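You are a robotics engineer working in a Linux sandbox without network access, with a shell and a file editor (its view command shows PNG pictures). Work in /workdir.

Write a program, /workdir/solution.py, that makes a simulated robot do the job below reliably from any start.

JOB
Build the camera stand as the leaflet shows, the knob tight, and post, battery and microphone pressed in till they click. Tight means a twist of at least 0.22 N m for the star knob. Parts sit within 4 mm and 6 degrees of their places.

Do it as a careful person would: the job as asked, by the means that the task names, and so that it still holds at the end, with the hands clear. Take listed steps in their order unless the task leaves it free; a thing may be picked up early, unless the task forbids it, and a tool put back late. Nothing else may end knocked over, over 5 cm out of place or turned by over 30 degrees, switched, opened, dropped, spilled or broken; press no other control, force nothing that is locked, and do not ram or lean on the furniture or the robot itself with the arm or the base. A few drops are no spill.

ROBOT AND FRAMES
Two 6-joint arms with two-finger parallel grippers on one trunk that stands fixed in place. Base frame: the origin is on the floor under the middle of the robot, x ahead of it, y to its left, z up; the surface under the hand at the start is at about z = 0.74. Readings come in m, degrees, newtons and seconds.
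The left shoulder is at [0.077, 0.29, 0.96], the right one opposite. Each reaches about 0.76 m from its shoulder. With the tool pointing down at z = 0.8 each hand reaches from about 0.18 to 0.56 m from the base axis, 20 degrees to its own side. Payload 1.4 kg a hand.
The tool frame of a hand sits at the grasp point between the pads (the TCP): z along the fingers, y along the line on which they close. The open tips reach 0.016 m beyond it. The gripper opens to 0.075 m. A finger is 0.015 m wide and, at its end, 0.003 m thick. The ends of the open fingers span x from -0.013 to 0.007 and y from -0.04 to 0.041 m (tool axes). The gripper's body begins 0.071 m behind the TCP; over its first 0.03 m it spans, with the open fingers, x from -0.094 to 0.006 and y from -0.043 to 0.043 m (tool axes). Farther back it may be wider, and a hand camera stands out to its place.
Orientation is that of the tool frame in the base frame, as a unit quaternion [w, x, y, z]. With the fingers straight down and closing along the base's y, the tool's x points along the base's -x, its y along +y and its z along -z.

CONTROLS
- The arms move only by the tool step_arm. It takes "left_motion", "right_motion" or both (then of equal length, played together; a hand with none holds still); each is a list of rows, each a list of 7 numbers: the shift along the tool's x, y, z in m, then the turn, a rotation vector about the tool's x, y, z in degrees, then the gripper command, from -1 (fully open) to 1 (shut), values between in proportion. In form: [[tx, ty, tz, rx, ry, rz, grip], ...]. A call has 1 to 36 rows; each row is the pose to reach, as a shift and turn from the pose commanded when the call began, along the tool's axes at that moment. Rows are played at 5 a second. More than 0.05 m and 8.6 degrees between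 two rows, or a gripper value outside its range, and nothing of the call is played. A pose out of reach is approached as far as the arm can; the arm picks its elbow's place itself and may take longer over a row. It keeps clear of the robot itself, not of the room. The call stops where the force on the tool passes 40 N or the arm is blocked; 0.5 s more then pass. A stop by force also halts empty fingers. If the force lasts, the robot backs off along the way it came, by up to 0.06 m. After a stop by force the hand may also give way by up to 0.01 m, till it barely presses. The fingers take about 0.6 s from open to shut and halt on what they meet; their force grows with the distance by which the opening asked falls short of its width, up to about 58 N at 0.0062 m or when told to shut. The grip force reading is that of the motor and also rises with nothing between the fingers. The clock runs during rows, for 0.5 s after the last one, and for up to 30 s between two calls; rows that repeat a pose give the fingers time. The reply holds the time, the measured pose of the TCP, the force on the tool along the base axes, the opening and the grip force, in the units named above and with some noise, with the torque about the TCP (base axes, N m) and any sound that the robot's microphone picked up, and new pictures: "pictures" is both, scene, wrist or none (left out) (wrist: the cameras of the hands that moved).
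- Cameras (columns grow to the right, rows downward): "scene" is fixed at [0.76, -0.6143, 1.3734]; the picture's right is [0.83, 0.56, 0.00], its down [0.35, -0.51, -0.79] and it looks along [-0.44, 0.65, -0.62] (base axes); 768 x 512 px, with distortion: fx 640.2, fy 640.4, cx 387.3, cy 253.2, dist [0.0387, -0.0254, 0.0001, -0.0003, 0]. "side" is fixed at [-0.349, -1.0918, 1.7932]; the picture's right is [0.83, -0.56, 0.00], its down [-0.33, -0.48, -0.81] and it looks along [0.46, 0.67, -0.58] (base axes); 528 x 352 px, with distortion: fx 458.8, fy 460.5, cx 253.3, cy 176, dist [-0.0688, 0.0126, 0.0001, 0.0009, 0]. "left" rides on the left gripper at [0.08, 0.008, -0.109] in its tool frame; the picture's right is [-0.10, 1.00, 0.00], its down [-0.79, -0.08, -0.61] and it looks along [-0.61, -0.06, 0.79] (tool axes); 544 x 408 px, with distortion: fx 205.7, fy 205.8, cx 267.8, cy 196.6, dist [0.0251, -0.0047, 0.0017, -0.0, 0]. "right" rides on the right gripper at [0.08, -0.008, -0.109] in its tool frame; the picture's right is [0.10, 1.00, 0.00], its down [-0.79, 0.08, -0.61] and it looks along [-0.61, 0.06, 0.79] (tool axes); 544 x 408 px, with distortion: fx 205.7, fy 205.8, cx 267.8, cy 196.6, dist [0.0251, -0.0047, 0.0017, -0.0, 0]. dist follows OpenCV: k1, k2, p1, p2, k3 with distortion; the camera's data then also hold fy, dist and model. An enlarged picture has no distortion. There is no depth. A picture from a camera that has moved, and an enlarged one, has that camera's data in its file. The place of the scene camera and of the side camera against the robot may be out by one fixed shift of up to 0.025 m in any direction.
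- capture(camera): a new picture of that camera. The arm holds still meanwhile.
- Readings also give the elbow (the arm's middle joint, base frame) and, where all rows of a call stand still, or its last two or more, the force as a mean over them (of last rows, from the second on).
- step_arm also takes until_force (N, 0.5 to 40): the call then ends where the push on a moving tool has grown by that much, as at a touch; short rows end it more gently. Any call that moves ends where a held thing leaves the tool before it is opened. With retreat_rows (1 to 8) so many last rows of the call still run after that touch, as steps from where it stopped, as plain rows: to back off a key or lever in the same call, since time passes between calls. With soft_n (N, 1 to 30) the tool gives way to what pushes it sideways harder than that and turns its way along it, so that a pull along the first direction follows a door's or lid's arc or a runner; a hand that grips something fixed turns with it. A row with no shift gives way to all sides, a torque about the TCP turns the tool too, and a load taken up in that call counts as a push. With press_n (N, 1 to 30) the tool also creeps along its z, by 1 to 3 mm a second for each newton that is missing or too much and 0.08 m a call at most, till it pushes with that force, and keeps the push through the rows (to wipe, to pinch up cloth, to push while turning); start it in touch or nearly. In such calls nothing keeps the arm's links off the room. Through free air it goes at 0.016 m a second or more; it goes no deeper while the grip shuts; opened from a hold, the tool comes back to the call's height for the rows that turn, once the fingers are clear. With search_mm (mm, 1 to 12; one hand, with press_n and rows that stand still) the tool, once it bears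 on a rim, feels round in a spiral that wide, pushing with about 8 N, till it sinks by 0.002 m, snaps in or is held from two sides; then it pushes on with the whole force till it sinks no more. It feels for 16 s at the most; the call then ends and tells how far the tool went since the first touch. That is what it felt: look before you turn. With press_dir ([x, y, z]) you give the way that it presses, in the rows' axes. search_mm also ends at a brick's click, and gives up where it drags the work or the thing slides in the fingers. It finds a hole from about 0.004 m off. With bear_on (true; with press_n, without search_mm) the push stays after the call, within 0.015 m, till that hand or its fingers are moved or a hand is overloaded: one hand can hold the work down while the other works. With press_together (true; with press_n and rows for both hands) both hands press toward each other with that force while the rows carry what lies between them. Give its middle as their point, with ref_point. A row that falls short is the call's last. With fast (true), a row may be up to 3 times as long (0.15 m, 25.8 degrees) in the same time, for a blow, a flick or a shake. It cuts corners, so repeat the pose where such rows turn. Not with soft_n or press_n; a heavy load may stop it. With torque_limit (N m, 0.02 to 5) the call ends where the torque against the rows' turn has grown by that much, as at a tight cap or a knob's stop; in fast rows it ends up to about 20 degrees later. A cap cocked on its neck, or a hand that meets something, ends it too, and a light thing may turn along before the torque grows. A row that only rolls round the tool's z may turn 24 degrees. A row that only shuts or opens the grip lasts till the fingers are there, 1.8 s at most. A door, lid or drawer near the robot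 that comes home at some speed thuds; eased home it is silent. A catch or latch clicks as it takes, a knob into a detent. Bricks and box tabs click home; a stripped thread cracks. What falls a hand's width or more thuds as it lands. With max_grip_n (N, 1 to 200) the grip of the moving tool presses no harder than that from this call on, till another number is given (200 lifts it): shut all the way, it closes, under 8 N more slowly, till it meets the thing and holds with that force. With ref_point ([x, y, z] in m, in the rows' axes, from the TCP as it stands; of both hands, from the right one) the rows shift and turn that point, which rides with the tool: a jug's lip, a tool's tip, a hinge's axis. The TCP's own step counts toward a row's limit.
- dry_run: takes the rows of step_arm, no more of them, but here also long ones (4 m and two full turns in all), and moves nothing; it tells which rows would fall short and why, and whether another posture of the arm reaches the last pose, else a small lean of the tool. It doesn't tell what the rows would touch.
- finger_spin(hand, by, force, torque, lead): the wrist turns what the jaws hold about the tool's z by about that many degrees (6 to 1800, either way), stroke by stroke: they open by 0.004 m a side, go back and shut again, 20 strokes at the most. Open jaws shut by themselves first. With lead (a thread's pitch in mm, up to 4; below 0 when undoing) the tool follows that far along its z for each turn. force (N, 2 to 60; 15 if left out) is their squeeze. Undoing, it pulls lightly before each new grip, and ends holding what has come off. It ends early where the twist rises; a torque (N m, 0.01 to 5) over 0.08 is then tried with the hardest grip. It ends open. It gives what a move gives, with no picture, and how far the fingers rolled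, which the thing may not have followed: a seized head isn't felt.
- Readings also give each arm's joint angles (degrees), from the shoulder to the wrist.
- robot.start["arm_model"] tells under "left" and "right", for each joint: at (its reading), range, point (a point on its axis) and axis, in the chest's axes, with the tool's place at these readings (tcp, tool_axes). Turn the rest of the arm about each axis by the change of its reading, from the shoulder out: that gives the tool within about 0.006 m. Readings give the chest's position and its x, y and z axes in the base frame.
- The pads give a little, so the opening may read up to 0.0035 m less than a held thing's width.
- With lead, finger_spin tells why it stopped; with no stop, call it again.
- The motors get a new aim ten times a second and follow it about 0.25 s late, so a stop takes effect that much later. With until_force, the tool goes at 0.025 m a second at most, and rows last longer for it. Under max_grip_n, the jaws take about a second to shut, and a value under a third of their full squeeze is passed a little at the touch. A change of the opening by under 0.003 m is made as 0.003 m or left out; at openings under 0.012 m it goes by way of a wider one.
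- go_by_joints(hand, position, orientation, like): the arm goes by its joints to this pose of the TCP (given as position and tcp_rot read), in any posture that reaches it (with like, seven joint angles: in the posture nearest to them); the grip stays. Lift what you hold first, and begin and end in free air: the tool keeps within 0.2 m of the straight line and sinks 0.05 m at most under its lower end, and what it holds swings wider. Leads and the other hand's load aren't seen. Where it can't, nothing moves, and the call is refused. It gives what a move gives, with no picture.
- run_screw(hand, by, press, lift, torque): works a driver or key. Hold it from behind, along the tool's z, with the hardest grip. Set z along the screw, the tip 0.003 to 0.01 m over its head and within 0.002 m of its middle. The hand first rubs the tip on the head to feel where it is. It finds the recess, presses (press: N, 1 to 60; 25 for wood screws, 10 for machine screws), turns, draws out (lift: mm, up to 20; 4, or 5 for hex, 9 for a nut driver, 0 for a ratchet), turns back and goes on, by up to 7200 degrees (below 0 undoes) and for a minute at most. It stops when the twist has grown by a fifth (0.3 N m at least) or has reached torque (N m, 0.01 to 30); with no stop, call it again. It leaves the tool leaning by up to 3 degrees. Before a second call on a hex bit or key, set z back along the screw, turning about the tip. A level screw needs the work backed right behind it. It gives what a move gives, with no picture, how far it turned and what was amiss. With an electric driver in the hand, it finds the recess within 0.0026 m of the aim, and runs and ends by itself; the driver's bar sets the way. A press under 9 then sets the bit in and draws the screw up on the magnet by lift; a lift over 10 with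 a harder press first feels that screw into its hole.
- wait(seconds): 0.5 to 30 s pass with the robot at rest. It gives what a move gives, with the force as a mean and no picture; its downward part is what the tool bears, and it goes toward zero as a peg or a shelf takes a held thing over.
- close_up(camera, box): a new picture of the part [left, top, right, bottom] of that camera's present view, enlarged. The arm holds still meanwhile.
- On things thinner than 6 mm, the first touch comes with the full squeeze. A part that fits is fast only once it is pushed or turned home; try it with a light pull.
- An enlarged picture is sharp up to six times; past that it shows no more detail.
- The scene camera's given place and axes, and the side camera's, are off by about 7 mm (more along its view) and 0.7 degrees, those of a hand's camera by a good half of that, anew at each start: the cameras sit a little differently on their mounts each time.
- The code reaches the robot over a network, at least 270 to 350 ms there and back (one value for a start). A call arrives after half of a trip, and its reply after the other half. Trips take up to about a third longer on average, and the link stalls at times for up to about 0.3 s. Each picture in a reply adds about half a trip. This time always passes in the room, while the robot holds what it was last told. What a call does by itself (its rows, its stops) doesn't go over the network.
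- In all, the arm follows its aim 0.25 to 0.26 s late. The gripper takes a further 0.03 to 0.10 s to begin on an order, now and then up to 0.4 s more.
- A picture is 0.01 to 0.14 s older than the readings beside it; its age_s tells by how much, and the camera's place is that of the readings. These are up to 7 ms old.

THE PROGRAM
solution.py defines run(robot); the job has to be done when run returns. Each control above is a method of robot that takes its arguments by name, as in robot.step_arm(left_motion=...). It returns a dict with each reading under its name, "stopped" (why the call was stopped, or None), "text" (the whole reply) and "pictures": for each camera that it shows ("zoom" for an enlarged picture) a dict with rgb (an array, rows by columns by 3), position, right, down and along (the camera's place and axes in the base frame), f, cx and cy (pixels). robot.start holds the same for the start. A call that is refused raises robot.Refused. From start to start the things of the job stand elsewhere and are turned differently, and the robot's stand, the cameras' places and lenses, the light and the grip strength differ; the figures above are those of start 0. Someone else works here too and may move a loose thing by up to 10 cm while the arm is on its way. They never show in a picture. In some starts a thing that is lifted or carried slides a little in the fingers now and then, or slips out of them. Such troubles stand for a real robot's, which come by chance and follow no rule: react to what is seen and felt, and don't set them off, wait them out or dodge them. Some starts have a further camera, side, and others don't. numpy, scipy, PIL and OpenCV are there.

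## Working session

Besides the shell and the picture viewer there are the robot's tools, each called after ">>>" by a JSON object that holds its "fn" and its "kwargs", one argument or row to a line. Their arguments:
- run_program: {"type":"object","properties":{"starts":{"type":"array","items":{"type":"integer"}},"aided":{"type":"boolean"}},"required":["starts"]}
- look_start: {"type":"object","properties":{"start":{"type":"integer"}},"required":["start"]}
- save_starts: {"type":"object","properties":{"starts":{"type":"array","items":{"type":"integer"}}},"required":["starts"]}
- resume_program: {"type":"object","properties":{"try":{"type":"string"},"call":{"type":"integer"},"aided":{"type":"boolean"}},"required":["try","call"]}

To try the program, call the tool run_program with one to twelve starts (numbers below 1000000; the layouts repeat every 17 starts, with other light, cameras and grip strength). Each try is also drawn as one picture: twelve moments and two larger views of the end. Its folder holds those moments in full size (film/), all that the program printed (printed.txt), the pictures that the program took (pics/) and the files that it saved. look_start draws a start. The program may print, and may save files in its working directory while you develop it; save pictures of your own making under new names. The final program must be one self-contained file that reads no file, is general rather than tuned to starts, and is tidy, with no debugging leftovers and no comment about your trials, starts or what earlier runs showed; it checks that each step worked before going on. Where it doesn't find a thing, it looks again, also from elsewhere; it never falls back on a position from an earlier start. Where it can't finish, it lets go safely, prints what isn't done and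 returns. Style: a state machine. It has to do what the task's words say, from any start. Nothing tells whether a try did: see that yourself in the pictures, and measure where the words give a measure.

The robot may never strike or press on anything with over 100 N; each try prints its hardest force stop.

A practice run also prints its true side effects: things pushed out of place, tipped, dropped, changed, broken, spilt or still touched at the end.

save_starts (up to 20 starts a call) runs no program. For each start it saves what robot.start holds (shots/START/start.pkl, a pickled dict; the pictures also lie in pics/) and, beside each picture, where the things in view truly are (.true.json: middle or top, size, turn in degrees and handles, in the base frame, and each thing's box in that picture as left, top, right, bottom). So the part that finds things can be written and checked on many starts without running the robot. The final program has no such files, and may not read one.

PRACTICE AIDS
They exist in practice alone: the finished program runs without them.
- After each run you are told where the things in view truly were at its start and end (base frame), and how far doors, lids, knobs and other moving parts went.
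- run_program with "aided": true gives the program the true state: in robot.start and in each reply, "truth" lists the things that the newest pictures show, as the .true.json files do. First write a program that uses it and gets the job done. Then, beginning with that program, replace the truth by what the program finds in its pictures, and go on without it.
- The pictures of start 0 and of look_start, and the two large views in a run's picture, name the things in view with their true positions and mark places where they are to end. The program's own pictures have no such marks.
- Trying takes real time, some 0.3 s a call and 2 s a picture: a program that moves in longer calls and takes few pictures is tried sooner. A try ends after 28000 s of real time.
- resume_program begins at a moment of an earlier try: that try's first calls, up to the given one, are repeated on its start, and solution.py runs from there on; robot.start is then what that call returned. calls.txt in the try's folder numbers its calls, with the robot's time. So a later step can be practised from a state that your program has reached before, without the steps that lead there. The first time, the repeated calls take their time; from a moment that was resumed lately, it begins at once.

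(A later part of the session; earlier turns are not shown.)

```bash
cd /workdir/dev/src; cat a_*.py b_*.py c_*.py
```

```text
from contextlib import suppress
from itertools import product

import cv2
import numpy as np
from scipy.spatial import ConvexHull
from scipy.spatial.transform import Rotation

MM = 1e-3
DEG = np.pi / 180
X, Y, Z = np.eye(3)
TABLE = 0.74


# ---------------------------------------------------------------- geometry

def rot(v):
    return cv2.Rodrigues(np.asarray(v, float).reshape(3))[0]


def rotvec(R):
    return Rotation.from_matrix(R[:3, :3]).as_rotvec()


def rx(a):
    c, s = np.cos(a), np.sin(a)
    return np.array([[1, 0, 0], [0, c, -s], [0, s, c]])


def ry(a):
    c, s = np.cos(a), np.sin(a)
    return np.array([[c, 0, s], [0, 1, 0], [-s, 0, c]])


def rz(a):
    c, s = np.cos(a), np.sin(a)
    return np.array([[c, -s, 0], [s, c, 0], [0, 0, 1]])


def pose(R=None, p=(0, 0, 0)):
    T = np.eye(4)
    if R is not None:
        T[:3, :3] = R
    T[:3, 3] = p
    return T


def shift(x=0.0, y=0.0, z=0.0):
    return pose(None, (x, y, z))


def inv(T):
    return pose(T[:3, :3].T, -T[:3, :3].T @ T[:3, 3])


def apply(T, points):
    return np.asarray(points, float) @ T[:3, :3].T + T[:3, 3]


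def twist(d):
    """The pose for a six-vector: a shift and a rotation vector."""
    return pose(rot(d[3:]), d[:3])


def untwist(T):
    return np.r_[T[:3, 3], rotvec(T)]


def adjoint(T):
    """Carries a small twist from the frame T into the frame that T is given in."""
    R, (x, y, z) = T[:3, :3], T[:3, 3]
    A = np.zeros((6, 6))
    A[:3, :3] = A[3:, 3:] = R
    A[:3, 3:] = np.array([[0, -z, y], [z, 0, -x], [-y, x, 0]]) @ R
    return A


def unit(v):
    v = np.asarray(v, float)
    return v / np.maximum(np.linalg.norm(v, axis=-1, keepdims=True), 1e-12)


def norm(v):
    return float(np.linalg.norm(v))


def wrap(a, period=2 * np.pi):
    return (a + period / 2) % period - period / 2


def angle_of(T):
    return np.arccos(np.clip((np.trace(T[:3, :3]) - 1) / 2, -1, 1))


def blend(A, B, share):
    """The pose that lies this share of the way from A to B."""
    return A @ twist(share * untwist(inv(A) @ B))


def yaw_of(T):
    return np.arctan2(T[1, 0] - T[0, 1], T[0, 0] + T[1, 1])


def lean_of(T):
    return np.arccos(np.clip(T[2, 2], -1, 1))


def spread(*sigmas):
    """A covariance from six standard deviations, in mm and degrees."""
    return np.diag(np.square(np.array(sigmas, float) * [MM, MM, MM, DEG, DEG, DEG]))


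# -------------------------------------------------------------- kinematics

SIDE = {"left": -1, "right": 1}
JOINT_LOW = np.radians([-148, -88, 2, -88, 2, -118])
JOINT_HIGH = np.radians([173, 118, 175, 88, 178, 118])
UPPER_ARM, FOREARM, FOREARM_BEND = 0.264, np.hypot(0.06, 0.245), np.arctan2(0.06, 0.245)


def shoulder(side):
    return np.array([0.06, -0.3 * SIDE[side], 0.96])


def chain(side, q):
    """The tool's pose at these joint angles, with a point on each joint's axis and the axes."""
    s = SIDE[side]
    p1, R = shoulder(side), rz(s * q[0])
    across = R[:, 1]
    p2, R = p1 + R @ [0.02, 0, 0], R @ ry(q[1])
    p3, R = p2 + R @ [0, 0, UPPER_ARM], R @ ry(q[2])
    p4, R = p3 + R @ [-0.06, 0, 0.245], R @ ry(q[3])
    wrist, a5, R = p4 + R @ [0, 0, 0.074], s * R[:, 0], R @ rx(s * q[4])
    a6, R = R[:, 1], R @ ry(q[5])
    tool = pose(R @ np.array([[1, 0, 0], [0, 0, s], [0, -s, 0]]), wrist + R @ [0.044, 0.1663 * s, 0])
    return tool, np.array([p1, p2, p3, p4, wrist, wrist]), np.array([s * Z, across, across, across, a5, a6])


def tool_pose(side, q):
    return chain(side, q)[0]


def jacobian(side, q):
    T, points, axes = chain(side, q)
    return np.vstack([np.cross(axes, T[:3, 3] - points).T, axes.T])


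def joints_for(side, T):
    """The elbow-up joint angles for a tool pose, or a stack of them; NaN beyond the arm's length."""
    s = SIDE[side]
    x, z = T[..., :3, 0], T[..., :3, 2]
    wrist = T[..., :3, 3] - 0.044 * x - 0.1663 * z - shoulder(side)
    heading = np.arctan2(wrist[..., 1], wrist[..., 0])
    cos, sin = np.cos(heading), np.sin(heading)
    pitch = wrap(np.arctan2(cos * z[..., 0] + sin * z[..., 1], z[..., 2]) - 2.6) + 2.6
    q5 = np.arccos(np.clip(s * (cos * z[..., 1] - sin * z[..., 0]), -1, 1))
    out = np.hypot(wrist[..., 0], wrist[..., 1]) - 0.02 - 0.074 * np.sin(pitch)
    up = wrist[..., 2] - 0.074 * np.cos(pitch)
    c = (out * out + up * up - UPPER_ARM ** 2 - FOREARM ** 2) / (2 * UPPER_ARM * FOREARM)
    elbow = np.arccos(np.where(np.abs(c) <= 1, c, np.nan))
    q2 = np.arctan2(out, up) - np.arctan2(FOREARM * np.sin(elbow), UPPER_ARM + FOREARM * c)
    q3 = elbow + FOREARM_BEND
    ahead, across = cos * x[..., 0] + sin * x[..., 1], cos * x[..., 1] - sin * x[..., 0]
    level, upward = ahead * np.cos(pitch) - x[..., 2] * np.sin(pitch), ahead * np.sin(pitch) + x[..., 2] * np.cos(pitch)
    q6 = np.arctan2(s * np.sin(q5) * across - np.cos(q5) * upward, level)
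    return np.stack([s * heading, q2, q3, pitch - q2 - q3, q5, q6], -1)


def joint_room(q):
    """How far a posture is from the nearest joint limit or from a stretched elbow; below 0 if out of reach."""
    room = np.minimum(np.minimum(q - JOINT_LOW, JOINT_HIGH - q).min(-1), (q[..., 2] - FOREARM_BEND - 12 * DEG) / 2)
    return np.nan_to_num(room, nan=-1.0)


def downward(position, heading=0.0, tilt=0.0):
    """A tool pose whose fingers point down and lean by tilt toward heading; the camera is behind."""
    return pose(rz(heading) @ ry(-tilt) @ np.diag([-1.0, 1, -1]), position)


# ------------------------------------------------------------------ shapes

class Shape:
    """A rigid thing, built in mm: points along its edges, and convex solids that hide what is behind them."""

    def __init__(self, step=2.0):
        self.step, self.rows, self.solids, self.hulls, self.volumes = step, [], [], [], []

    def edge(self, a, b, n1, n2, bevel=0.0, count=None):
        """A straight edge between faces with the normals n1 and n2."""
        a, b = np.array(a, float), np.array(b, float)
        count = count or max(1, int(round(norm(b - a) / self.step)))
        for t in (np.arange(count) + 0.5) / count:
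            self.rows.append(np.r_[a + t * (b - a), unit(b - a), unit(n1), unit(n2), bevel, 0, 0])

    def solid(self, points):
        points = np.array(points, float)
        hull = ConvexHull(points)
        self.solids.append(np.unique(np.round(hull.equations, 5), axis=0) * [1, 1, 1, MM])
        self.volumes.append(hull.volume)
        self.hulls.append(points * MM)

    def block(self, xs, ys, zs):
        self.solid([(x, y, z) for x in xs for y in ys for z in zs])

    def outline(self, corners, z0, z1, bevel, ends=(0, 1), uprights=True):
        """The edges of a prism; corners run anticlockwise round matter, clockwise round a hole."""
        corners = np.array([(x, y, 0.0) for x, y in corners])
        along = unit(np.roll(corners, -1, 0) - corners)
        out = np.cross(along, Z)
        for k, a in enumerate(corners):
            b = corners[(k + 1) % len(corners)]
            gap = along[k] * min(1.0, norm(b - a) / 8)
            for end in ends:
                z = (z0, z1)[end] * Z
                self.edge(a + gap + z, b - gap + z, out[k], (-Z, Z)[end], bevel)
            if uprights and z1 - z0 > 3:
                convex = np.cross(along[k - 1], along[k])[2] > 0
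                self.edge(a + (z0 + 1) * Z, a + (z1 - 1) * Z, out[k - 1], out[k], bevel * convex)

    def box(self, x, y, width, depth, z0, z1, bevel=1.0, ends=(0, 1)):
        self.outline(rectangle(x, y, width, depth), z0, z1, bevel, ends)
        self.block((x - width / 2, x + width / 2), (y - depth / 2, y + depth / 2), (z0, z1))

    def frame(self, x, y, outer, inner, z0, z1, bevel=1.0, ends=(0, 1)):
        """A box with a rectangular hole from top to bottom."""
        self.outline(rectangle(x, y, *outer), z0, z1, bevel, ends)
        self.outline(rectangle(x, y, *inner)[::-1], z0, z1, bevel / 2, ends)
        for s in (-0.5, 0.5):
            self.block((x + s * inner[0], x + s * outer[0]), (y - outer[1] / 2, y + outer[1] / 2), (z0, z1))
            self.block((x - outer[0] / 2, x + outer[0] / 2), (y + s * inner[1], y + s * outer[1]), (z0, z1))

    def circle(self, x, y, radius, z, n1, n2):
        """A round edge; the faces' normals are given as (outward, upward)."""
        count = 4 * max(3, int(round(radius * 1.5 / self.step)))
        for a in np.arange(count) * 2 * np.pi / count:
            out, along = rz(a)[:, 0], rz(a)[:, 1]
            p = np.array([x, y, z]) + radius * out
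            self.edge(p - along, p + along, n1[0] * out + n1[1] * Z, n2[0] * out + n2[1] * Z, count=1)

    def turned(self, x, y, profile, rims):
        """A convex turned body, from (radius, height) pairs going up; rims lists those with a sharp edge."""
        normals = [(0, -1)]
        for (r0, z0), (r1, z1) in zip(profile, profile[1:]):
            normals.append((z1 - z0, r0 - r1))
            count = max(1, int(round((z1 - z0) / self.step)))
            for t in (np.arange(count) + 0.5) / count:
                for limb in (-1, 1):
                    self.rows.append(np.r_[x, y, z0 + t * (z1 - z0), Z, X, X, r0 + t * (r1 - r0), limb,
                                           (r1 - r0) / (z1 - z0)])
        normals.append((0, 1))
        for k in rims:
            self.circle(x, y, *profile[k], normals[k], normals[k + 1])
        self.solid([(x + r * np.cos(a), y + r * np.sin(a), z) for a in np.arange(10) * np.pi / 5 for r, z in profile])

    def rod(self, x, y, radius, z0, z1, rims=(0, 1)):
        self.turned(x, y, [(radius, z0), (radius, z1)], rims)

    def done(self):
        rows = np.array(self.rows).reshape(-1, 15)
        self.point, self.along, self.n1, self.n2 = rows[:, :3] * MM, rows[:, 3:6], rows[:, 6:9], rows[:, 9:12]
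        self.bevel, self.limb, self.flare = rows[:, 12] * MM, rows[:, 13], rows[:, 14]
        self.ridge = unit(self.n1 + self.n2)
        inset = self.bevel / np.maximum((self.ridge * self.n1).sum(1), 0.3)
        self.core = self.point - self.ridge * (inset * (self.limb == 0))[:, None]
        self.corners = np.vstack(self.hulls)
        self.middle = (self.corners.min(0) + self.corners.max(0)) / 2
        self.radius = np.linalg.norm(self.corners - self.middle, axis=1).max()
        self.centre = np.average([h.mean(0) for h in self.hulls], axis=0, weights=self.volumes)
        self.inner = np.vstack([h.mean(0) + np.array([[0.5], [0.7]])[np.arange(len(h)) % 2] * (h - h.mean(0))
                                for h in self.hulls])
        self.planes = np.vstack(self.solids)
        self.starts = np.cumsum([0] + [len(s) for s in self.solids[:-1]])
        return self

    def hides(self, eye, points, margin=-0.15 * MM):
        """Which of the points (in the shape's frame) it hides from the eye."""
        hidden = np.zeros(len(points), bool)
        ray = eye - points
        t = np.clip(((self.middle - points) * ray).sum(1) / (ray * ray).sum(1), 0, 1)
        near = np.linalg.norm(points + t[:, None] * ray - self.middle, axis=1) < self.radius + 2 * abs(margin)
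        if near.any():
            outside = self.planes[:, :3] @ points[near].T + self.planes[:, 3:] - margin
            rate = self.planes[:, :3] @ ray[near].T
            crossing = -outside / np.where(np.abs(rate) < 1e-12, 1e-12, rate)
            enter = np.maximum.reduceat(np.where(rate <= -1e-12, crossing, 0), self.starts)
            leave = np.minimum.reduceat(np.where(rate > -1e-12, crossing, 1), self.starts)
            hidden[near] = (np.maximum(enter, 0) < np.minimum(leave, 1)).any(0)
        return hidden

    def distance(self, points):
        """A lower bound of each point's distance from the shape; below zero inside."""
        outside = self.planes[:, :3] @ points.T + self.planes[:, 3:]
        return np.maximum.reduceat(outside, self.starts).min(0)

    def contour(self, eye):
        """The edge points as seen from the eye, their directions, which are outlines, and which are in sight.

        Along an outline the shape is always on the same hand.
        """
        view = unit(eye - self.core)
        front1, front2 = (view * self.n1).sum(1) > 0, (view * self.n2).sum(1) > 0
        side = unit(np.cross(self.along, view))
        slant = (view * self.along).sum(1)
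        is_limb = self.limb != 0
        is_outline = (front1 != front2) | is_limb
        out = np.where(is_outline[:, None], side * np.sign((side * self.ridge).sum(1))[:, None], self.ridge)
        toward = self.flare * slant / np.sqrt(np.maximum(1 - slant ** 2, 1e-6))
        round_out = (side * (self.limb * np.sqrt(np.maximum(1 - toward ** 2, 0)))[:, None]
                     + np.cross(side, self.along) * toward[:, None])
        out[is_limb] = round_out[is_limb]
        points = self.core + self.bevel[:, None] * out
        seen = (front1 | front2 | is_limb) & (np.abs(slant) < 0.97) & (np.abs(toward) < 0.9)
        seen[seen] = ~self.hides(eye, np.where(is_limb[:, None], points, self.point)[seen])
        along = self.along + self.flare[:, None] * out
        return points, along * np.where((side * out).sum(1) < 0, -1, 1)[:, None], is_outline, seen


def rectangle(x, y, width, depth):
    return [(x + a * width / 2, y + b * depth / 2) for a, b in ((1, -1), (1, 1), (-1, 1), (-1, -1))]


# --------------------------------------------------- the parts, measured in mm

def plate_shape():
    s = Shape(3)
    s.box(0, 0, 200, 140, 0, 12, 3.0)
    grid = rectangle(23, -12, 85.3, 85.3)
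    for k in range(4):
        s.edge((*grid[k], 12.2), (*grid[k - 1], 12.2), Z, Z)
    s.step = 1.5
    s.frame(-75, 0, (38, 38), (24.8, 24.8), 12, 40, 0.5)
    s.rod(78, 50, 11, 12, 31.5)
    s.circle(78, 50, 3.2, 31.5, (-1, 0), (0, 1))
    return s.done()


def block_shape():
    s = Shape(3)
    s.frame(0, 32.5, (52, 65), (28, 28), 0, 34, ends=(1,))
    s.box(0, -32.5, 52, 65, 0, 28, ends=(1,))
    s.outline(rectangle(0, 0, 52, 130), 0, 1, 1.0, ends=(0,))
    s.outline(rectangle(0, -32.5, 8.8, 8.8)[::-1], 27, 28, 0.3, ends=(1,))
    return s.done()


def post_shape():
    s = Shape()
    s.box(0, 0, 24, 24, 0, 100)
    s.box(0, 0, 16, 16, 100, 166)
    s.step = 1
    s.turned(0, 0, [(3.8, 166), (3.8, 177.5), (2, 180)], (0, 2))
    return s.done()


def spacer_shape():
    s = Shape(1.5)
    s.frame(0, 0, (28, 28), (16.7, 16.7), 0, 28)
    return s.done()


def hub_and_bar(end):
    s = Shape(1.5)
    s.frame(0, 0, (30, 30), (16.7, 16.7), 0, 20)
    s.step = 2
    for y in (-1, 1):
        for z, normal in ((0, -Z), (11.6, Z)):
            s.edge((16, 8 * y, z), (end - 1, 8 * y, z), y * Y, normal, 1.0)
    s.block((15, end), (-8, 8), (0, 11.6))
    return s


def lamp_shape():
    s = hub_and_bar(65)
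    for radius, out in ((45, 1), (27, -1)):
        s.circle(110, 0, radius - 0.4 * out, 11, (out, 0), (0, 1))
        s.circle(110, 0, radius - 0.4 * out, 0.4, (out, 0), (0, -1))
    for k in range(12):
        s.solid([(110 + r * np.cos(a), r * np.sin(a), z)
                 for a in (k * np.pi / 6, (k + 1) * np.pi / 6) for r in (28.2, 44.6) for z in (0, 11)])
    return s.done()


def arm_shape():
    s = hub_and_bar(77)
    s.frame(110.5, 0, (66, 56), (58.2, 48.1), 0, 18)
    s.outline(rectangle(110.5, 0, 48, 39.5)[::-1], 2, 3, 0.3, ends=(1,))
    for g in (-0.5, 0.5):
        s.block((110.5 + 48 * g, 110.5 + 58.2 * g), (-24, 24), (0, 3))
        s.block((81.5, 139.5), (39.5 * g, 48 * g), (0, 3))
    return s.done()


def knob_shape():
    s = Shape(1.5)
    s.rod(0, 0, 11.5, 0, 14.5, rims=(0,))
    star = [(20, 17.9, 16, 17.9)[k % 4] * rz(k * np.pi / 12)[:2, 0] for k in range(24)]
    s.outline(star, 14.5, 26, 0, uprights=False)
    for k in range(6):
        R = rz(k * np.pi / 3)
        s.edge(R @ [20, 0, 15.5], R @ [20, 0, 25], R @ rz(0.7) @ X, R @ rz(-0.7) @ X)
        lobe = [(0, 0)] + [star[(4 * k + j) % 24] for j in (-2, 0, 2)]
        s.solid([(x, y, z) for x, y in lobe for z in (14.5, 26)])
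    return s.done()


def camera_shape():
    s = Shape()
    s.rod(0, 0, 17.7, 0, 22, rims=(0,))
    s.box(0, 0, 56, 46, 22, 73, 1.5)
    s.frame(0, 0, (50, 40), (43, 33), 73, 80, 0.6)
    return s.done()


def battery_shape():
    s = Shape(1.5)
    s.box(0, 0, 42, 32, 0, 20, 1.3)
    return s.done()


def microphone_shape():
    s = Shape(1.5)
    s.turned(0, 0, [(1.2, 0), (3, 1.5), (3, 18)], (0,))
    s.turned(0, 0, [(7.9, 18), (7.9, 62.5), (6, 66)], (0,))
    s.turned(0, 0, [(7.5, 66), (12.7, 71.5), (12.7, 84), (11, 93), (5, 98)], (0, 4))
    return s.done()


class Part:
    """A thing of the kit. Lengths are given in mm and kept in m.

    tint: red over green and blue over green, then the least and most brightness, as logarithms against the table.
    ups: which of its directions point up when it rests on the table; the first is how it is laid out.
    turns, flips: its shape looks the same after 1/turns of a turn about z, and (flips) upside down.
    grips: (place, line of closing, width, drawback); a drawback of 3 or more serves only to fetch the part.
    host, seat: what it is mounted on, and where. It meets its close fit `tight` above the seat, and is free
    of the host `clear` above it. play: how it may sit in its seat (sideways, in height, leaning, turned).
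    mark: (middle, half width, half height) of a face with print or a display.
    accent: some points of another colour, and its tint.
    """

    def __init__(self, shape, tint, mass=0.0, ups=(Z,), turns=1, flips=False, grips=(), host=None, seat=(0, 0, 0),
                 tight=0.0, clear=0.0, play=(0.3, 0.4, 1.5, 1.0), clicks=False, mark=None, accent=None):
        self.shape, self.tint, self.mass, self.host, self.clicks = shape, tint, mass, host, clicks
        self.stands_out = np.hypot(*tint[:2]) > 0.2 or tint[3] < -0.3
        self.seat, self.tight, self.clear = shift(*np.array(seat) * MM), tight * MM, clear * MM
        self.play = spread(play[0], play[0], play[1], play[2], play[2], play[3])
        self.mark = None if mark is None else np.array(mark, float) * MM
        self.accent = accent and (np.array(accent[0]) * MM, accent[1])
        self.turns = [pose(rz(2 * np.pi * k / turns)) for k in range(turns)]
        self.flip = shift(*shape.middle) @ pose(rx(np.pi)) @ shift(*-shape.middle)
        self.likenesses = self.turns + [self.flip @ S for S in self.turns] * flips
        self.goals = [S for S in self.likenesses if mark is None or norm(apply(S, self.mark[0]) - self.mark[0]) < MM]
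        self.grips = [(np.array(at) * MM, np.array(line, float), width * MM, cost) for at, line, width, cost in grips]
        self.rests = [self.resting(up) for up in ups]
        self.skin = self.surface_points()

    def resting(self, up):
        """Its pose on a table at height 0 with this direction up, and its centre of mass over the origin."""
        R = Rotation.align_vectors([Z, X], [unit(up), np.cross(Y + 0.01 * Z, up)], [1, 1e-6])[0].as_matrix()
        T = pose(R, -R @ self.shape.centre)
        return shift(z=-apply(T, self.shape.corners)[:, 2].min()) @ T

    def surface_points(self):
        """Points on its edges and through its body, some 7 mm apart."""
        low, high = self.shape.corners.min(0), self.shape.corners.max(0)
        grid = np.stack(np.meshgrid(*[np.arange(a + 3 * MM, b, 9 * MM) for a, b in zip(low, high)]), -1).reshape(-1, 3)
        points = np.vstack([self.shape.corners, self.shape.point, grid[self.shape.distance(grid) < 0]])
        return points[np.unique(np.floor(points / (7 * MM)), axis=0, return_index=True)[1]]


BAR_GRIPS = [((0, 0, 11), Y, 30, 0), ((0, 0, 15), Y, 30, 0.2), ((29, 0, 6), Y, 16, 0.4), ((50, 0, 6), Y, 16, 1.0), ((0, 0, 17), X, 30, 1.0)]
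RING_GRIPS = [(110 * X + 36 * rz(a)[:, 0] + 6 * Z, rz(a)[:, 0], 18, 3) for a in np.arange(-6, 7) * np.pi / 8]
TRAY_GRIPS = [((110, 0, 10), Y, 56, 3), ((110, 0, 15), X, 66, 4)]
PARTS = {
    "plate": Part(plate_shape(), (-0.04, 0.06, -3.0, -0.45)),
    "block": Part(block_shape(), (0.19, -0.27, -1.4, 0.3)),
    "post": Part(post_shape(), (-0.02, 0.03, -1.2, 0.4), 0.12, (X, Z), turns=4, host="plate", seat=(-75, 0, 12),
                 tight=28, clear=28, play=(0.15, 0.3, 0.2, 0.7), clicks=True,
                 grips=[((0, 0, 125), Y, 16, 0), ((0, 0, 150), Y, 16, 0.3), ((0, 0, 80), Y, 24, 0.2)]),
    "lamp": Part(lamp_shape(), (-0.01, 0.02, -0.4, 1.0), 0.06, (Z, (-0.06, 0, -1)), host="post", seat=(0, 0, 100), tight=66, clear=80,
                 grips=BAR_GRIPS + RING_GRIPS),
    "spacer": Part(spacer_shape(), (0.17, -0.85, -1.8, 0.3), 0.02, (Z, X), turns=4, flips=True, host="post",
                   seat=(0, 0, 120), tight=46, clear=60, grips=[((0, 0, 14), Y, 28, 0), ((0, 0, 19), Y, 28, 0.15)]),
    "arm": Part(arm_shape(), (-0.25, 0.35, -2.5, -0.3), 0.05,
                (Z, (-0.02, 0, -1), (0.14, 1, 0), (0.14, -1, 0)), host="post", seat=(0, 0, 148), tight=18, clear=32,
                grips=BAR_GRIPS + TRAY_GRIPS),
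    "knob": Part(knob_shape(), (0.82, -0.04, -2.0, 0.0), 0.02, (Z, -Z, (0, 1, 0.43)), turns=6, host="post", seat=(0, 0, 168),
                 tight=12, clear=12, play=(0.3, 8, 0.7, 90), grips=[((0, 0, 20), Y, 38.5, 0)]),
    "camera": Part(camera_shape(), (-0.03, 0.07, -2.2, 0.1), 0.12, (Z, X, Y, -Z), turns=2, host="arm", seat=(110.5, 0, -19),
                   tight=15, clear=37, play=(0.7, 0.6, 0.7, 1.3), grips=[((0, 0, 55), Y, 46, 0), ((0, 0, 55), X, 56, 0.1)],
                   mark=((0, -23, 47.5), (23, 0, 0), (0, 0, 21))),
    "battery": Part(battery_shape(), (-0.38, -0.16, -1.9, 0.0), 0.05, (Z, X, Y), turns=2, flips=True, host="camera",
                    seat=(0, 0, 73), tight=7, clear=7, clicks=True,
                    grips=[((0, 0, z), *across, (z - 13) / 15) for z in (13, 15.5, 18) for across in ((Y, 32), (X, 42))],
                    mark=((0, 0, 20), (17, 0, 0), (0, 12, 0))),
    "microphone": Part(microphone_shape(), (-0.02, 0.04, -3.0, -0.45), 0.03, ((1, 0, 0.075),), turns=24, host="plate",
                       seat=(78, 50, 13.5), tight=18, clear=18, play=(0.3, 1, 1, 90), clicks=True,
                       accent=([(0, 0, 4), (0, 0, 8), (0, 0, 12), (0, 0, 15)], (0.22, -0.57, -1.9, 0.6)),
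                       grips=[((0, 0, 40), Y, 16, 0), ((0, 0, 48), Y, 16, 0.1), ((0, 0, 78), Y, 25, 0.6)]),
}
TABLE_TINT = (0.0, 0.0, -0.75, 1.5)
STEPS = ["post", "lamp", "spacer", "arm", "knob", "camera", "battery", "microphone"]
POST_IN_BLOCK = shift(0, 32.5 * MM, 8 * MM)


# ------------------------------------------------------- the robot's own shape

FULL_OPENING = 0.075
# A finger's sections: z, back and front x, thickness at the back and at the front.
FINGER = [(15, -6, 7, 2.5, 2.7), (0, -17.3, 7, 3, 5.5), (-12, -25, 7, 3, 7.6), (-48, -56, 7.2, 4, 22.5),
          (-69, -94, 7.2, 6, 27)]


def add_finger(s, sign, gap):
    def at(x, y, z):
        return x, sign * (y + gap), z
    s.edge(at(7, 0.3, 13.6), at(7, 1.9, 13.6), X, Z - 0.9 * X, count=8)
    s.edge(at(6.7, 3, 14), at(6.8, 7.6, -12.1), X, sign * Y - X, count=25)
    s.edge(at(6.8, 7.6, -12.1), at(7.2, 23.3, -50.5), X, sign * Y - X, count=30)
    back = [at(-6.7, 0, 12), at(-17.3, 0, 0), at(-30, 0, -20), at(-44, 0, -40)]
    for a, b in zip(back, back[1:]):
        s.edge(a, b, -sign * Y, -X, count=12)
    for pair in zip(FINGER, FINGER[1:]):
        s.solid([at(x, y, z) for z, x0, x1, y0, y1 in pair for x, y in ((x1, 0), (x1, y1), (x0, 0), (x0, y0))])
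    return s


def hand_shape():
    s = Shape()
    s.block((-94, 10), (-48, 48), (-101, -66))
    s.rod(-44, 0, 34, -215, -101)
    s.block((-96, -70), (-20, 20), (-128, -101))
    return s.done()


def rod_shape(radius, length):
    s = Shape()
    s.rod(0, 0, radius, -radius / 2, length + radius / 2)
    return s.done()


def finger_balls():
    """Balls (x, y, z, radius) that fill a shut finger on the +y side."""
    levels, balls = np.array(FINGER[::-1]), []
    for z in (14.5, 10, 5, 0, -6, -13, -21, -30, -40, -51, -62):
        x0, x1, y0, y1 = (np.interp(z, levels[:, 0], levels[:, k]) for k in range(1, 5))
        for t in np.linspace(0, 1, int((x1 - x0) / (5 + y1 / 3)) + 2):
            radius = (y0 + t * (y1 - y0)) / 2
            balls.append((x0 + radius + t * (x1 - x0 - 2 * radius), radius, z, radius))
    return np.array(balls) * MM


OPEN_FINGERS = add_finger(add_finger(Shape(), -1, 37.5), 1, 37.5).done()
FINGERS = {sign: add_finger(Shape(), sign, 0).done() for sign in (-1, 1)}
HAND, LINK, WRIST, STALK = hand_shape(), rod_shape(38, 260), rod_shape(48, 74), rod_shape(16, 105)
FINGER_BALLS = finger_balls()
HAND_BALLS = np.array([(x, y, -85, 16) for x in (-80, -55, -30, -8) for y in (-32, 0, 32)]
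                      + [(x, y, z, 6) for x, z in ((-89, -58), (-75, -58), (-89, -76), (-45, -76), (1, -76))
                         for y in (-40, -20, 0, 20, 40)]
                      + [(-44, 0, z, 32) for z in (-112, -140, -168, -195)] + [(-82, 0, -112, 20)]
                      + [(x, 0, -113, 10) for x in (5, 25, 45, 62)] + [(87, y, -117, 17) for y in (-9, 9)]) * MM
```

```bash
cd /workdir/dev/src; cat d_*.py e_*.py
```

```text
# ---------------------------------------------------------------- pictures

def gradients_of(image, blur, valid=None):
    """The colour gradients of an image, and the strength that grain alone gives."""
    smooth = cv2.GaussianBlur(image, (0, 0), blur)
    gx, gy = (cv2.Sobel(smooth, cv2.CV_32F, *d, scale=0.125) for d in ((1, 0), (0, 1)))
    strength = np.sqrt((gx[::2, ::2] ** 2 + gy[::2, ::2] ** 2).sum(2))
    if valid is not None and valid[::2, ::2].any():
        strength = strength[valid[::2, ::2]]
    return gx, gy, max(float(np.percentile(strength, 35)), 0.025)


def edges_of(gx, gy, grain):
    """For eight directions, how much each pixel looks like an edge across that direction."""
    xx, yy, xy = (np.einsum("ijk,ijk->ij", a, b) for a, b in ((gx, gx), (gy, gy), (gx, gy)))
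    energy = xx + yy + np.float32(1e-9)
    strength = energy / (energy + np.float32((3 * grain + 0.06) ** 2))
    maps = []
    for a in np.arange(8, dtype=np.float32) * np.float32(np.pi / 8):
        share = (xx * np.cos(a) ** 2 + yy * np.sin(a) ** 2 + xy * np.sin(2 * a)) / energy
        maps.append(cv2.GaussianBlur(strength * (np.square(share * share) - np.float32(0.2)), (0, 0), 0.7))
    return np.array(maps)


def direction_bins(normals):
    return np.round(np.arctan2(normals[:, 1], normals[:, 0]) / (np.pi / 8)).astype(int) % 8


class View:
    """One picture without distortion, with its colour gradients at several scales."""

    def __init__(self, picture):
        rgb = np.asarray(picture["rgb"], np.uint8)
        self.f = float(picture["f"])
        self.centre = np.array([picture["cx"], picture["cy"]], float)
        if "dist" in picture and np.any(picture["dist"]):
            lens = np.array([[self.f, 0, self.centre[0]], [0, picture.get("fy", self.f), self.centre[1]], [0, 0, 1]])
            ideal = np.array([[self.f, 0, self.centre[0]], [0, self.f, self.centre[1]], [0, 0, 1]])
            maps = cv2.initUndistortRectifyMap(lens, np.array(picture["dist"], float), None, ideal,
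                                               rgb.shape[1::-1], cv2.CV_32FC1)
            rgb = cv2.remap(rgb, *maps, cv2.INTER_CUBIC, borderMode=cv2.BORDER_REPLICATE)
        self.rgb, self.size = rgb, np.array(rgb.shape[1::-1])
        u, _, v = np.linalg.svd(np.array([picture["right"], picture["down"], picture["along"]], float).T)
        self.stated_pose = pose(u @ v, picture["position"])
        self.images = [np.sqrt(rgb.astype(np.float32) + 4)]
        self.gradients, self.edge_maps, self.tint_maps = {}, {}, {}
        self.colours = np.log(cv2.GaussianBlur(rgb.astype(np.float32), (0, 0), 1.0) + 8)
        self.white = None

    def project(self, points):
        return self.centre + self.f * points[..., :2] / np.maximum(points[..., 2:], 1e-3)

    def ray(self, pixel):
        return np.r_[(np.asarray(pixel, float) - self.centre) / self.f, 1.0]

    def inside(self, pixels, border=3):
        return ((pixels > border) & (pixels < self.size - 1 - border)).all(-1)

    def at(self, image, pixels):
        u, v = np.clip(np.round(pixels).astype(int), 0, self.size - 1).T
        return image[v, u]

    def tint_map(self, tint):
        """How well each pixel's colour, taken against the table's, agrees with a tint."""
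        if tint not in self.tint_maps:
            red, green, blue = np.moveaxis(self.colours - self.white, 2, 0)
            bright = (red + green + blue) / 3
            off = np.hypot(red - green - tint[0], blue - green - tint[1]) / (0.1 + 0.4 * np.hypot(*tint[:2]))
            within = np.clip(np.minimum(bright - tint[2], tint[3] - bright) / 0.2 + 0.5, 0, 1)
            self.tint_maps[tint] = (within / (1 + off ** 6)).astype(np.float32)
        return self.tint_maps[tint]

    def image(self, level):
        """The picture at half the size per level."""
        while len(self.images) <= level:
            self.images.append(cv2.pyrDown(self.images[-1]))
        return self.images[level]

    def gradient(self, level):
        if level not in self.gradients:
            self.gradients[level] = gradients_of(self.image(level), 0.9 if level == 0 else 0.5)
        return self.gradients[level]

    def edge_map(self, level):
        if level not in self.edge_maps:
            self.edge_maps[level] = edges_of(*self.gradient(level))
        return self.edge_maps[level]

    def edges_near(self, pixels, normals, level, reach):
        """For each pixel the likeliest edge along its normal: its offset in pixels and how clear it is."""
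        gx, gy, grain = self.gradient(level)
        steps = np.arange(-reach - 1, reach + 1.1, 0.5)
        tangents = normals[:, ::-1] * [-1, 1]
        line = pixels[:, None] / 2 ** level + steps[:, None] * normals[:, None]
        sx = sy = 0
        for slide in (-1.5, 0, 1.5):
            at = (line + slide * tangents[:, None]).astype(np.float32)
            sx = sx + cv2.remap(gx, at, None, cv2.INTER_LINEAR) / 3
            sy = sy + cv2.remap(gy, at, None, cv2.INTER_LINEAR) / 3
        across = np.linalg.norm(sx * normals[:, None, :1] + sy * normals[:, None, 1:], axis=2)
        straight = across ** 2 / ((sx * sx + sy * sy).sum(2) + 1e-9)
        before, here, after = across[:, :-2], across[:, 1:-1], across[:, 2:]
        merit = ((here >= before) & (here > after)) * np.sqrt(here) * straight[:, 1:-1] ** 2
        merit = merit * np.exp(-0.5 * (steps[1:-1] / (0.6 * reach)) ** 2)
        rows, best = np.arange(len(pixels)), merit.argmax(1)
        a, b, c = before[rows, best], here[rows, best], after[rows, best]
        offset = steps[1:-1][best] + 0.25 * (a - c) / np.minimum(a - 2 * b + c, -1e-9)
        clear = (merit[rows, best] > 0) * b * b / (b * b + (2 * grain + 0.03) ** 2) * straight[rows, best + 1] ** 2
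        return np.clip(offset, -reach - 1, reach + 1) * 2 ** level, clear


class Match:
    """Fits a shape's edges to a picture. Poses are those of the shape in the camera's frame."""

    def __init__(self, view, shape, blockers=(), tint=None):
        self.view, self.shape, self.blockers, self.tint, self.padded = view, shape, blockers, tint, {}

    def unblocked(self, points):
        """Which of the points, given in the camera's frame, are in the picture with no other thing before them."""
        seen = self.view.inside(self.view.project(points)) & (points[:, 2] > 0.02)
        for shape, back, margin in self.blockers:
            if seen.any():
                seen[seen] = ~shape.hides(back[:3, 3], apply(back, points[seen]), margin)
        return seen

    def tint_share(self, T):
        """How much of the shape's picture has the thing's colour."""
        points = apply(T, self.shape.inner)
        pixels = self.view.project(points[self.unblocked(points)])
        return float(self.view.at(self.view.tint_map(self.tint), pixels).mean()) if len(pixels) > 3 else 1.0

    def shows_accent(self, T, spots, tint):
        points = apply(T, spots)
        pixels = self.view.project(points[self.unblocked(points)])
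        near = cv2.dilate(self.view.tint_map(tint), np.ones((3, 3)))
        return len(pixels) > 1 and self.view.at(near, pixels).mean() > 0.4

    def samples(self, T, most=500):
        """The edge points in sight, their pixels and normals, and which are outlines."""
        points, along, is_outline, seen = self.shape.contour(inv(T)[:3, 3])
        self.possible = max(int(seen.sum()), 1)
        placed = apply(T, points)
        pixels = self.view.project(placed)
        seen[seen] = self.unblocked(placed[seen])
        self.in_sight = int(seen.sum())
        keep = np.flatnonzero(seen)
        if len(keep) > most:
            keep = keep[np.linspace(0, len(keep) - 1, most).astype(int)]
        ahead = self.view.project(placed[keep] + 1e-4 * along[keep] @ T[:3, :3].T)
        normals = unit(ahead - pixels[keep])[:, ::-1] * [1, -1]
        return points[keep], pixels[keep], normals, is_outline[keep]

    def slopes(self, T, points, normals):
        """Pixels along each normal per unit of the shape's twist."""
        placed = apply(T, points)
        depth = placed[:, 2:]
        g = self.view.f / depth * np.c_[normals, -(normals * placed[:, :2] / depth).sum(1)] @ T[:3, :3]
        return np.c_[g, np.cross(points, g)]

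    def level_for(self, T, pixel_size):
        """The coarsest level at which a pixel covers no more than pixel_size on the shape."""
        per_metre = self.view.f / max(apply(T, self.shape.middle)[2], 0.05)
        return int(np.clip(np.floor(np.log2(pixel_size * per_metre)), 0, 4))

    def slide(self, T, level, reach):
        """The best shift of the shape across the picture, within reach pixels: its merit and the pose."""
        points, pixels, normals, is_outline = self.samples(T, 160)
        if len(points) < 12:
            return -1.0, T
        r = int(np.ceil(reach / 2 ** level))
        if (level, r) not in self.padded:
            tinted = self.tint and np.pad(self.view.tint_map(self.tint)[::2 ** level, ::2 ** level], r + 1)
            self.padded = {(level, r): (np.pad(self.view.edge_map(level), ((0, 0), (r + 1,) * 2, (r + 1,) * 2)), tinted)}
        padded, tinted = self.padded[level, r]
        cells = np.round(pixels / 2 ** level).astype(int) + 1
        total = np.zeros((2 * r + 1, 2 * r + 1), np.float32)
        for (u, v), b, twice in zip(cells, direction_bins(normals), is_outline):
            total += padded[b, v:v + 2 * r + 1, u:u + 2 * r + 1] * np.float32(1 + twice)
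        grid = np.arange(-r, r + 1) / max(r, 1)
        total = total / (len(points) + is_outline.sum() + 10) - 0.04 * (grid[:, None] ** 2 + grid ** 2)
        if self.tint:
            inner = self.view.project(apply(T, self.shape.inner[::len(self.shape.inner) // 24 + 1]))
            cells = np.round(inner[self.view.inside(inner, 2 ** level)] / 2 ** level).astype(int) + 1
            for u, v in cells:
                total += 0.25 / len(cells) * tinted[v:v + 2 * r + 1, u:u + 2 * r + 1]
        v, u = np.unravel_index(total.argmax(), total.shape)
        middle = apply(T, points.mean(0))
        seen_at = self.view.project(middle) + np.array([u - r, v - r]) * 2 ** level
        return float(total[v, u]), shift(*(self.view.ray(seen_at) * middle[2] - middle)) @ T

    def refine(self, T, expected, covariance, coarsest, finest):
        """Draws the pose T onto the edges, held toward the expected pose by its covariance.

        A seventh unknown lets the outline swell or shrink a little, as blur and bevels make it do.
        """
        stiffness = np.linalg.inv(covariance)
        information = pull = None
        for level in [*range(coarsest, finest - 1, -1), finest]:
            for reach in (3, 2):
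                points, pixels, normals, is_outline = self.samples(T)
                if len(points) < 12:
                    return None
                offset, clear = self.view.edges_near(pixels, normals, level, reach)
                per_mm = self.view.f * MM / apply(T, points)[:, 2]
                swelling = is_outline * np.hypot(0.25 * 2 ** level, 0.07 * per_mm)
                J = np.c_[self.slopes(T, points, normals), swelling]
                scatter = np.hypot(0.45 * 2 ** level, per_mm * np.where(is_outline, 0.08, 0.22))
                weight = clear / scatter ** 2 * min(0.4, 16 / max(clear.sum(), 1))
                drift, step = untwist(inv(expected) @ T), np.zeros(7)
                for width in (4, 3, 2, 2):
                    w = weight / (1 + ((offset - J @ step) / (width * scatter)) ** 2) ** 2
                    H, g = J.T @ (w[:, None] * J), J.T @ (w * offset)
                    coupling = H[6, :6] / (H[6, 6] + 1)
                    information, pull = H[:6, :6] - np.outer(H[6, :6], coupling), g[:6] - coupling * g[6]
                    step[:6] = np.linalg.solve(information + stiffness, pull - stiffness @ drift)
                    step[6] = g[6] / (H[6, 6] + 1) - coupling @ step[:6]
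                T = T @ twist(step[:6])
        hits = clear * np.exp(-0.5 * ((offset - J @ step) / (1.5 * scatter)) ** 2)
        share = 1.0 + is_outline
        drift = untwist(inv(expected) @ T)
        return Fit(T, information, pull - information @ step[:6], float((hits * share).sum() / share.sum()),
                   self.in_sight / self.possible, float(np.sqrt(drift @ stiffness @ drift)), self.in_sight)

    def locate(self, expected, covariance, turns=(0.0,)):
        """The best fit within what the covariance allows, also trying these turns about the shape's z."""
        middle = self.shape.middle
        placed = apply(expected, middle)
        if placed[2] < 0.03:
            return None
        across = np.vstack([self.slopes(expected, middle[None], n[None]) for n in np.eye(2)])
        doubt = across @ covariance @ across.T
        reach = min(3 * np.sqrt(np.linalg.eigvalsh(doubt)[-1]), 0.3 * self.view.size[0])
        level = self.level_for(expected, np.clip(self.shape.radius / 14, 1.4 * MM, 2.6 * MM))
        finest = self.level_for(expected, 0.3 * MM)
        rest = covariance - covariance @ across.T @ np.linalg.solve(doubt, across @ covariance)
        starts = [expected @ pose(rz(a)) for a in turns]
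        pixel = 2 ** level * placed[2] / self.view.f
        starts = [T @ twist(d) for T in starts for d in self.variations(expected, rest, pixel, 45 // len(turns))]
        if len(starts) > 1 or reach > 1.5 * 2 ** level:
            ranked = sorted((self.slide(T, level, reach) for T in starts), key=lambda r: -r[0])
            starts = []
            for merit, T in ranked:
                if merit > 0.7 * ranked[0][0] and len(starts) < 3 and all(
                        np.abs(self.view.project(apply(T, self.shape.corners))
                               - self.view.project(apply(S, self.shape.corners))).max() > 3 * 2 ** level
                        for S in starts):
                    starts.append(T)
        fits = []
        for T in starts:
            turn = min(turns, key=lambda a: abs(wrap(a - yaw_of(inv(expected) @ T))))
            fits.append(self.refine(T, expected @ pose(rz(turn)), covariance, level, finest))
        return max((f for f in fits if f), key=lambda f: f.score - 0.003 * f.surprise ** 2, default=None)

    def variations(self, T, covariance, pixel, most):
        """Twists that cover the covariance in steps which deform the shape's picture by some three pixels."""
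        corners = self.shape.corners[::3]
        J = np.vstack([self.slopes(T, corners, np.tile(n, (len(corners), 1))) for n in np.eye(2)])
        J *= apply(T, self.shape.middle)[2] / self.view.f / pixel / np.sqrt(len(corners))
        values, vectors = np.linalg.eigh(covariance)
        root = vectors * np.sqrt(np.maximum(values, 0))
        _, effects, ways = np.linalg.svd(J @ root, full_matrices=False)
        grid = np.zeros((1, 6))
        for k, effect in enumerate(effects[:4]):
            count = int(min(2.5 * effect / 2.5 + 0.3, 5))
            steps = np.arange(-count, count + 1) * max(2.5 / max(effect, 1e-9), 0.5)
            grid = (grid[:, None] + steps[:, None] * ways[k]).reshape(-1, 6)
        return grid[np.argsort((grid ** 2).sum(1))[:max(most, 1)]] @ root.T


class Fit:
    """A fitted pose, with the information and the remaining pull of the edges on its twist."""

    def __init__(self, T, information, pull, score, share_seen, surprise, count):
        self.pose, self.information, self.pull = T, information, pull
        self.score, self.share_seen, self.surprise, self.count = score, share_seen, surprise, count

    def covariance(self):
        return np.linalg.inv(self.information + np.linalg.inv(spread(200, 200, 200, 100, 100, 100)))


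class Overhead:
    """A picture laid flat on level planes over the table, where a resting part looks the same everywhere."""

    CELL, RIM = 3 * MM, 48
    GRID = np.stack(np.meshgrid(np.arange(0.12, 0.84, CELL), np.arange(-0.5, 0.54, CELL), [TABLE]), -1)[:, :, 0]

    def __init__(self, view, eye, blockers):
        self.view, self.eye, self.layers = view, eye, {}
        coarse = apply(inv(eye), self.GRID[::3, ::3] + 0.012 * Z)
        seen = Match(view, None, [(*b[:2], b[2] + 4 * MM) for b in blockers]).unblocked(coarse.reshape(-1, 3)).reshape(coarse.shape[:2])
        self.open = np.kron(seen, np.ones((3, 3), np.float32))[:self.GRID.shape[0], :self.GRID.shape[1]]
        depth = np.median(coarse[seen][:, 2]) if seen.any() else 1.0
        self.level = int(np.clip(np.round(np.log2(0.8 * self.CELL * view.f / depth)), 0, 4))

    def layer(self, height, tint=None):
        """The edge maps on the plane at this height, or the map of a tint."""
        key = round(height / (4 * MM)), tint
        if key not in self.layers:
            pixels = self.view.project(apply(inv(self.eye), self.GRID + key[0] * 4 * MM * Z))
            valid = self.view.inside(pixels)
            pixels = pixels.clip(-9, 9999).astype(np.float32)
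            if tint:
                maps = cv2.remap(self.view.tint_map(tint), pixels, None, cv2.INTER_LINEAR)[None]
            else:
                flat = cv2.remap(self.view.image(self.level), pixels / 2 ** self.level, None, cv2.INTER_LINEAR,
                                 borderMode=cv2.BORDER_REPLICATE)
                maps = edges_of(*gradients_of(flat, 0.5, valid))
            self.layers[key] = np.pad(maps * (valid * self.open), ((0, 0), (self.RIM,) * 2, (self.RIM,) * 2))
        return self.layers[key]

    def merits(self, part, rest):
        """For each cell, how well the part in this resting pose fits there at its best yaw, and that yaw."""
        shape, (rows, columns) = part.shape, self.open.shape
        points, along, _, seen = shape.contour(apply(inv(rest), 2 * Z))
        points, along = apply(rest, points[seen]), along[seen] @ rest[:3, :3].T
        upper = np.flatnonzero(points[:, 2] > 4 * MM)
        upper = upper[np.linspace(0, len(upper) - 1, min(len(upper), 56)).astype(int)]
        points, normals = points[upper], np.cross(along[upper], Z)
        inner = apply(rest, shape.inner[np.linspace(0, len(shape.inner) - 1, 17).astype(int)])
        tinted, in_sight = self.layer(np.median(inner[:, 2]), part.tint)[0], np.pad(self.open, self.RIM)
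        around = np.vstack([points + 11 * MM * normals, points - 11 * MM * normals]) * [1, 1, 0]
        around = around[~shape.hides(apply(inv(rest), 2 * Z), apply(inv(rest), around), 8 * MM)]
        around = around[np.linspace(0, len(around) - 1, 20).astype(int)]
        bare = self.layer(np.median(inner[:, 2]), TABLE_TINT)[0] * (1 - part.stands_out * tinted) + 0.6 * (1 - in_sight)
        if part.accent:
            spots = apply(rest, part.accent[0])
            accent = cv2.dilate(self.layer(spots[0, 2], part.accent[1])[0], np.ones((3, 3)))

        def gather(maps, places):
            total = np.zeros((rows, columns), np.float32)
            for image, (u, v) in zip(maps, np.round(places[:, :2] / self.CELL).astype(int) + self.RIM):
                total += image[v:v + rows, u:u + columns]
            return total / len(places)

        period = 2 * np.pi / (len(part.turns) if abs(rest[2, 2]) > 0.9 else 1)
        best, yaws = np.full((rows, columns), -1, np.float32), np.zeros((rows, columns))
        for yaw in np.linspace(0, period, int(period * max(shape.radius / (7 * MM), 5)), endpoint=False):
            R = rz(yaw).T
            edges = gather([self.layer(z)[b] for z, b in zip(points[:, 2], direction_bins(normals @ R))], points @ R)
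            share = np.maximum(gather([in_sight] * len(inner), inner @ R), 0.7)
            merit = (edges + 0.08) * (0.25 + gather([tinted] * len(inner), inner @ R) / share) / share
            merit *= np.minimum(gather([bare] * len(around), around @ R) + 0.15, 1) ** 2
            if part.accent:
                merit *= 0.3 + gather([accent] * len(spots), spots @ R)
            yaws[merit > best] = yaw
            best = np.maximum(best, merit)
        return best, yaws


# ------------------------------------------------------------------ belief

SETTLED = (0.03, 0.03, 0.03, 0.02, 0.02, 0.02)
BACKLASH = 0.13 * DEG
WANDER = np.radians([0.08, 0.1, 0.15, 0.2, 0.15, 0.15])


def gravity_torques(side, q):
    T, points, axes = chain(side, q)
    links = [(1, 1.3, (points[1] + points[2]) / 2), (2, 1.0, (points[2] + points[3]) / 2),
             (3, 0.45, (points[3] + points[4]) / 2), (4, 0.4, points[4]), (5, 0.7, points[4] + 0.08 * T[:3, 2])]
    torques = np.zeros(6)
    for last, mass, middle in links:
        lever = middle - points[:last + 1]
        torques[:last + 1] += 9.81 * mass * (lever[:, 0] * axes[:last + 1, 1] - lever[:, 1] * axes[:last + 1, 0])
    return torques


def about(T, point, covariance):
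    """A covariance given in the base's axes about a point, as one of the twist of the frame T."""
    A = adjoint(inv(T) @ shift(*point))
    return A @ covariance @ A.T


class Belief:
    """Where cameras, hands and parts truly are: a Kalman filter over a tree of frames.

    A hand's frame follows from its joint readings and their errors (offset, sag and a wandering rest).
    Every other frame has a pose in its parent, which is None for the room.
    """

    def __init__(self):
        self.covariance = np.zeros((0, 0))
        self.slot, self.value, self.parent = {}, {}, {}
        self.joints, self.play, self.lost = {}, {}, set()

    def __contains__(self, name):
        return name in self.value and name not in self.lost and self.root(name) not in self.lost

    def put(self, name, parent, value, covariance):
        if name not in self.slot:
            self.slot[name] = slice(len(self.covariance), len(self.covariance) + len(covariance))
            self.covariance = np.pad(self.covariance, (0, len(covariance)))
        at = self.slot[name]
        self.covariance[at], self.covariance[:, at] = 0, 0
        self.covariance[at, at] = covariance
        self.value[name], self.parent[name] = value, parent
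        self.lost.discard(name)

    def add_arm(self, side, q):
        self.put(side + " base", None, shift(*shoulder(side)), spread(8, 4, 3, 0.5, 0.6, 0.3))
        errors = np.radians([0] * 6 + [0, 0.06, -0.04, 0.3, 0.3, 0] + [0] * 6)
        sigmas = np.r_[np.radians([0.8, 0.9, 1.1, 2.6, 1.6, 2.6, 0, 0.06, 0.15, 0.4, 0.7, 0.5]), WANDER]
        self.put(side, side + " base", errors, np.diag(sigmas ** 2))
        self.joints[side], self.play[side] = q, 0.0

    def forget(self, name):
        """Marks a part as lost; its last pose stays as a hint."""
        self.attach(name, None)
        self.lost.add(name)

    def loosen(self, name, covariance):
        self.covariance[self.slot[name], self.slot[name]] += covariance

    def note_joints(self, side, q):
        """New readings; the wandering error fades and grows anew with the way travelled."""
        change = q - self.joints[side]
        self.play[side] = np.clip(self.play[side] - change[0], -BACKLASH, BACKLASH)
        self.joints[side] = q
        kept = np.exp(-norm(change) / 0.6)
        at = slice(self.slot[side].stop - 6, self.slot[side].stop)
        self.value[side][12:] *= kept
        self.covariance[at] *= kept
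        self.covariance[:, at] *= kept
        self.covariance[at, at] += np.diag((1 - kept ** 2) * WANDER ** 2 + (0.01 * DEG) ** 2)

    def joint_error(self, side, q):
        offset, sag, wander = self.value[side].reshape(3, 6)
        return offset + sag * gravity_torques(side, q) + wander + np.eye(6)[0] * self.play[side]

    def mounting(self, side):
        return self.value[side + " base"] @ shift(*-shoulder(side))

    def where(self, name):
        if name is None:
            return np.eye(4)
        if name in SIDE:
            q = self.joints[name]
            return self.mounting(name) @ tool_pose(name, q + self.joint_error(name, q))
        return self.where(self.parent[name]) @ self.value[name]

    def slope(self, name):
        """The frame's own twist per unit of each state."""
        J = np.zeros((6, len(self.covariance)))
        if name in SIDE:
            q = self.joints[name] + self.joint_error(name, self.joints[name])
            T = tool_pose(name, q)
            turning = adjoint(pose(T[:3, :3].T)) @ jacobian(name, q)
            J[:, self.slot[name]] = np.hstack([turning, turning * gravity_torques(name, q), turning])
            J[:, self.slot[name + " base"]] = adjoint(inv(T) @ shift(*shoulder(name)))
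        elif name is not None:
            J = adjoint(inv(self.value[name])) @ self.slope(self.parent[name])
            J[:, self.slot[name]] += np.eye(6)
        return J

    def between(self, a, b):
        """The pose of b in a, and its slope."""
        T = inv(self.where(a)) @ self.where(b)
        return T, self.slope(b) - adjoint(inv(T)) @ self.slope(a)

    def doubt(self, a, b):
        """The pose of b in a, and its covariance."""
        T, J = self.between(a, b)
        return T, J @ self.covariance @ J.T

    def observe(self, a, b, measured, covariance, extra=np.zeros(6)):
        """Takes in a measurement of b in a: the pose `measured`, moved on by the twist `extra`."""
        before, step = dict(self.value), np.zeros(len(self.covariance))
        for _ in range(3):
            T, J = self.between(a, b)
            gain = np.linalg.solve(J @ self.covariance @ J.T + covariance, J @ self.covariance).T
            step = gain @ (untwist(inv(T) @ measured) + extra + J @ step)
            for name, value in before.items():
                change = step[self.slot[name]]
                self.value[name] = value + change if name in SIDE else value @ twist(change)
        keep = np.eye(len(step)) - gain @ J
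        self.covariance = keep @ self.covariance @ keep.T + gain @ covariance @ gain.T

    def transform(self, name, rows):
        F = np.eye(len(self.covariance))
        F[self.slot[name]] = rows
        self.covariance = F @ self.covariance @ F.T

    def attach(self, name, parent):
        """Hands a frame over to another parent, leaving it where it is."""
        self.value[name], J = self.between(parent, name)
        self.parent[name] = parent
        self.transform(name, J)

    def relabel(self, name, symmetry):
        """Takes an equivalent pose of a symmetric part as its pose."""
        self.value[name] = self.value[name] @ symmetry
        self.transform(name, adjoint(inv(symmetry)) @ np.eye(len(self.covariance))[self.slot[name]])

    def root(self, name):
        """The hand that carries this part, or the lowest part of the pile that it belongs to."""
        while name not in SIDE and self.parent[name] is not None:
            name = self.parent[name]
        return name
```

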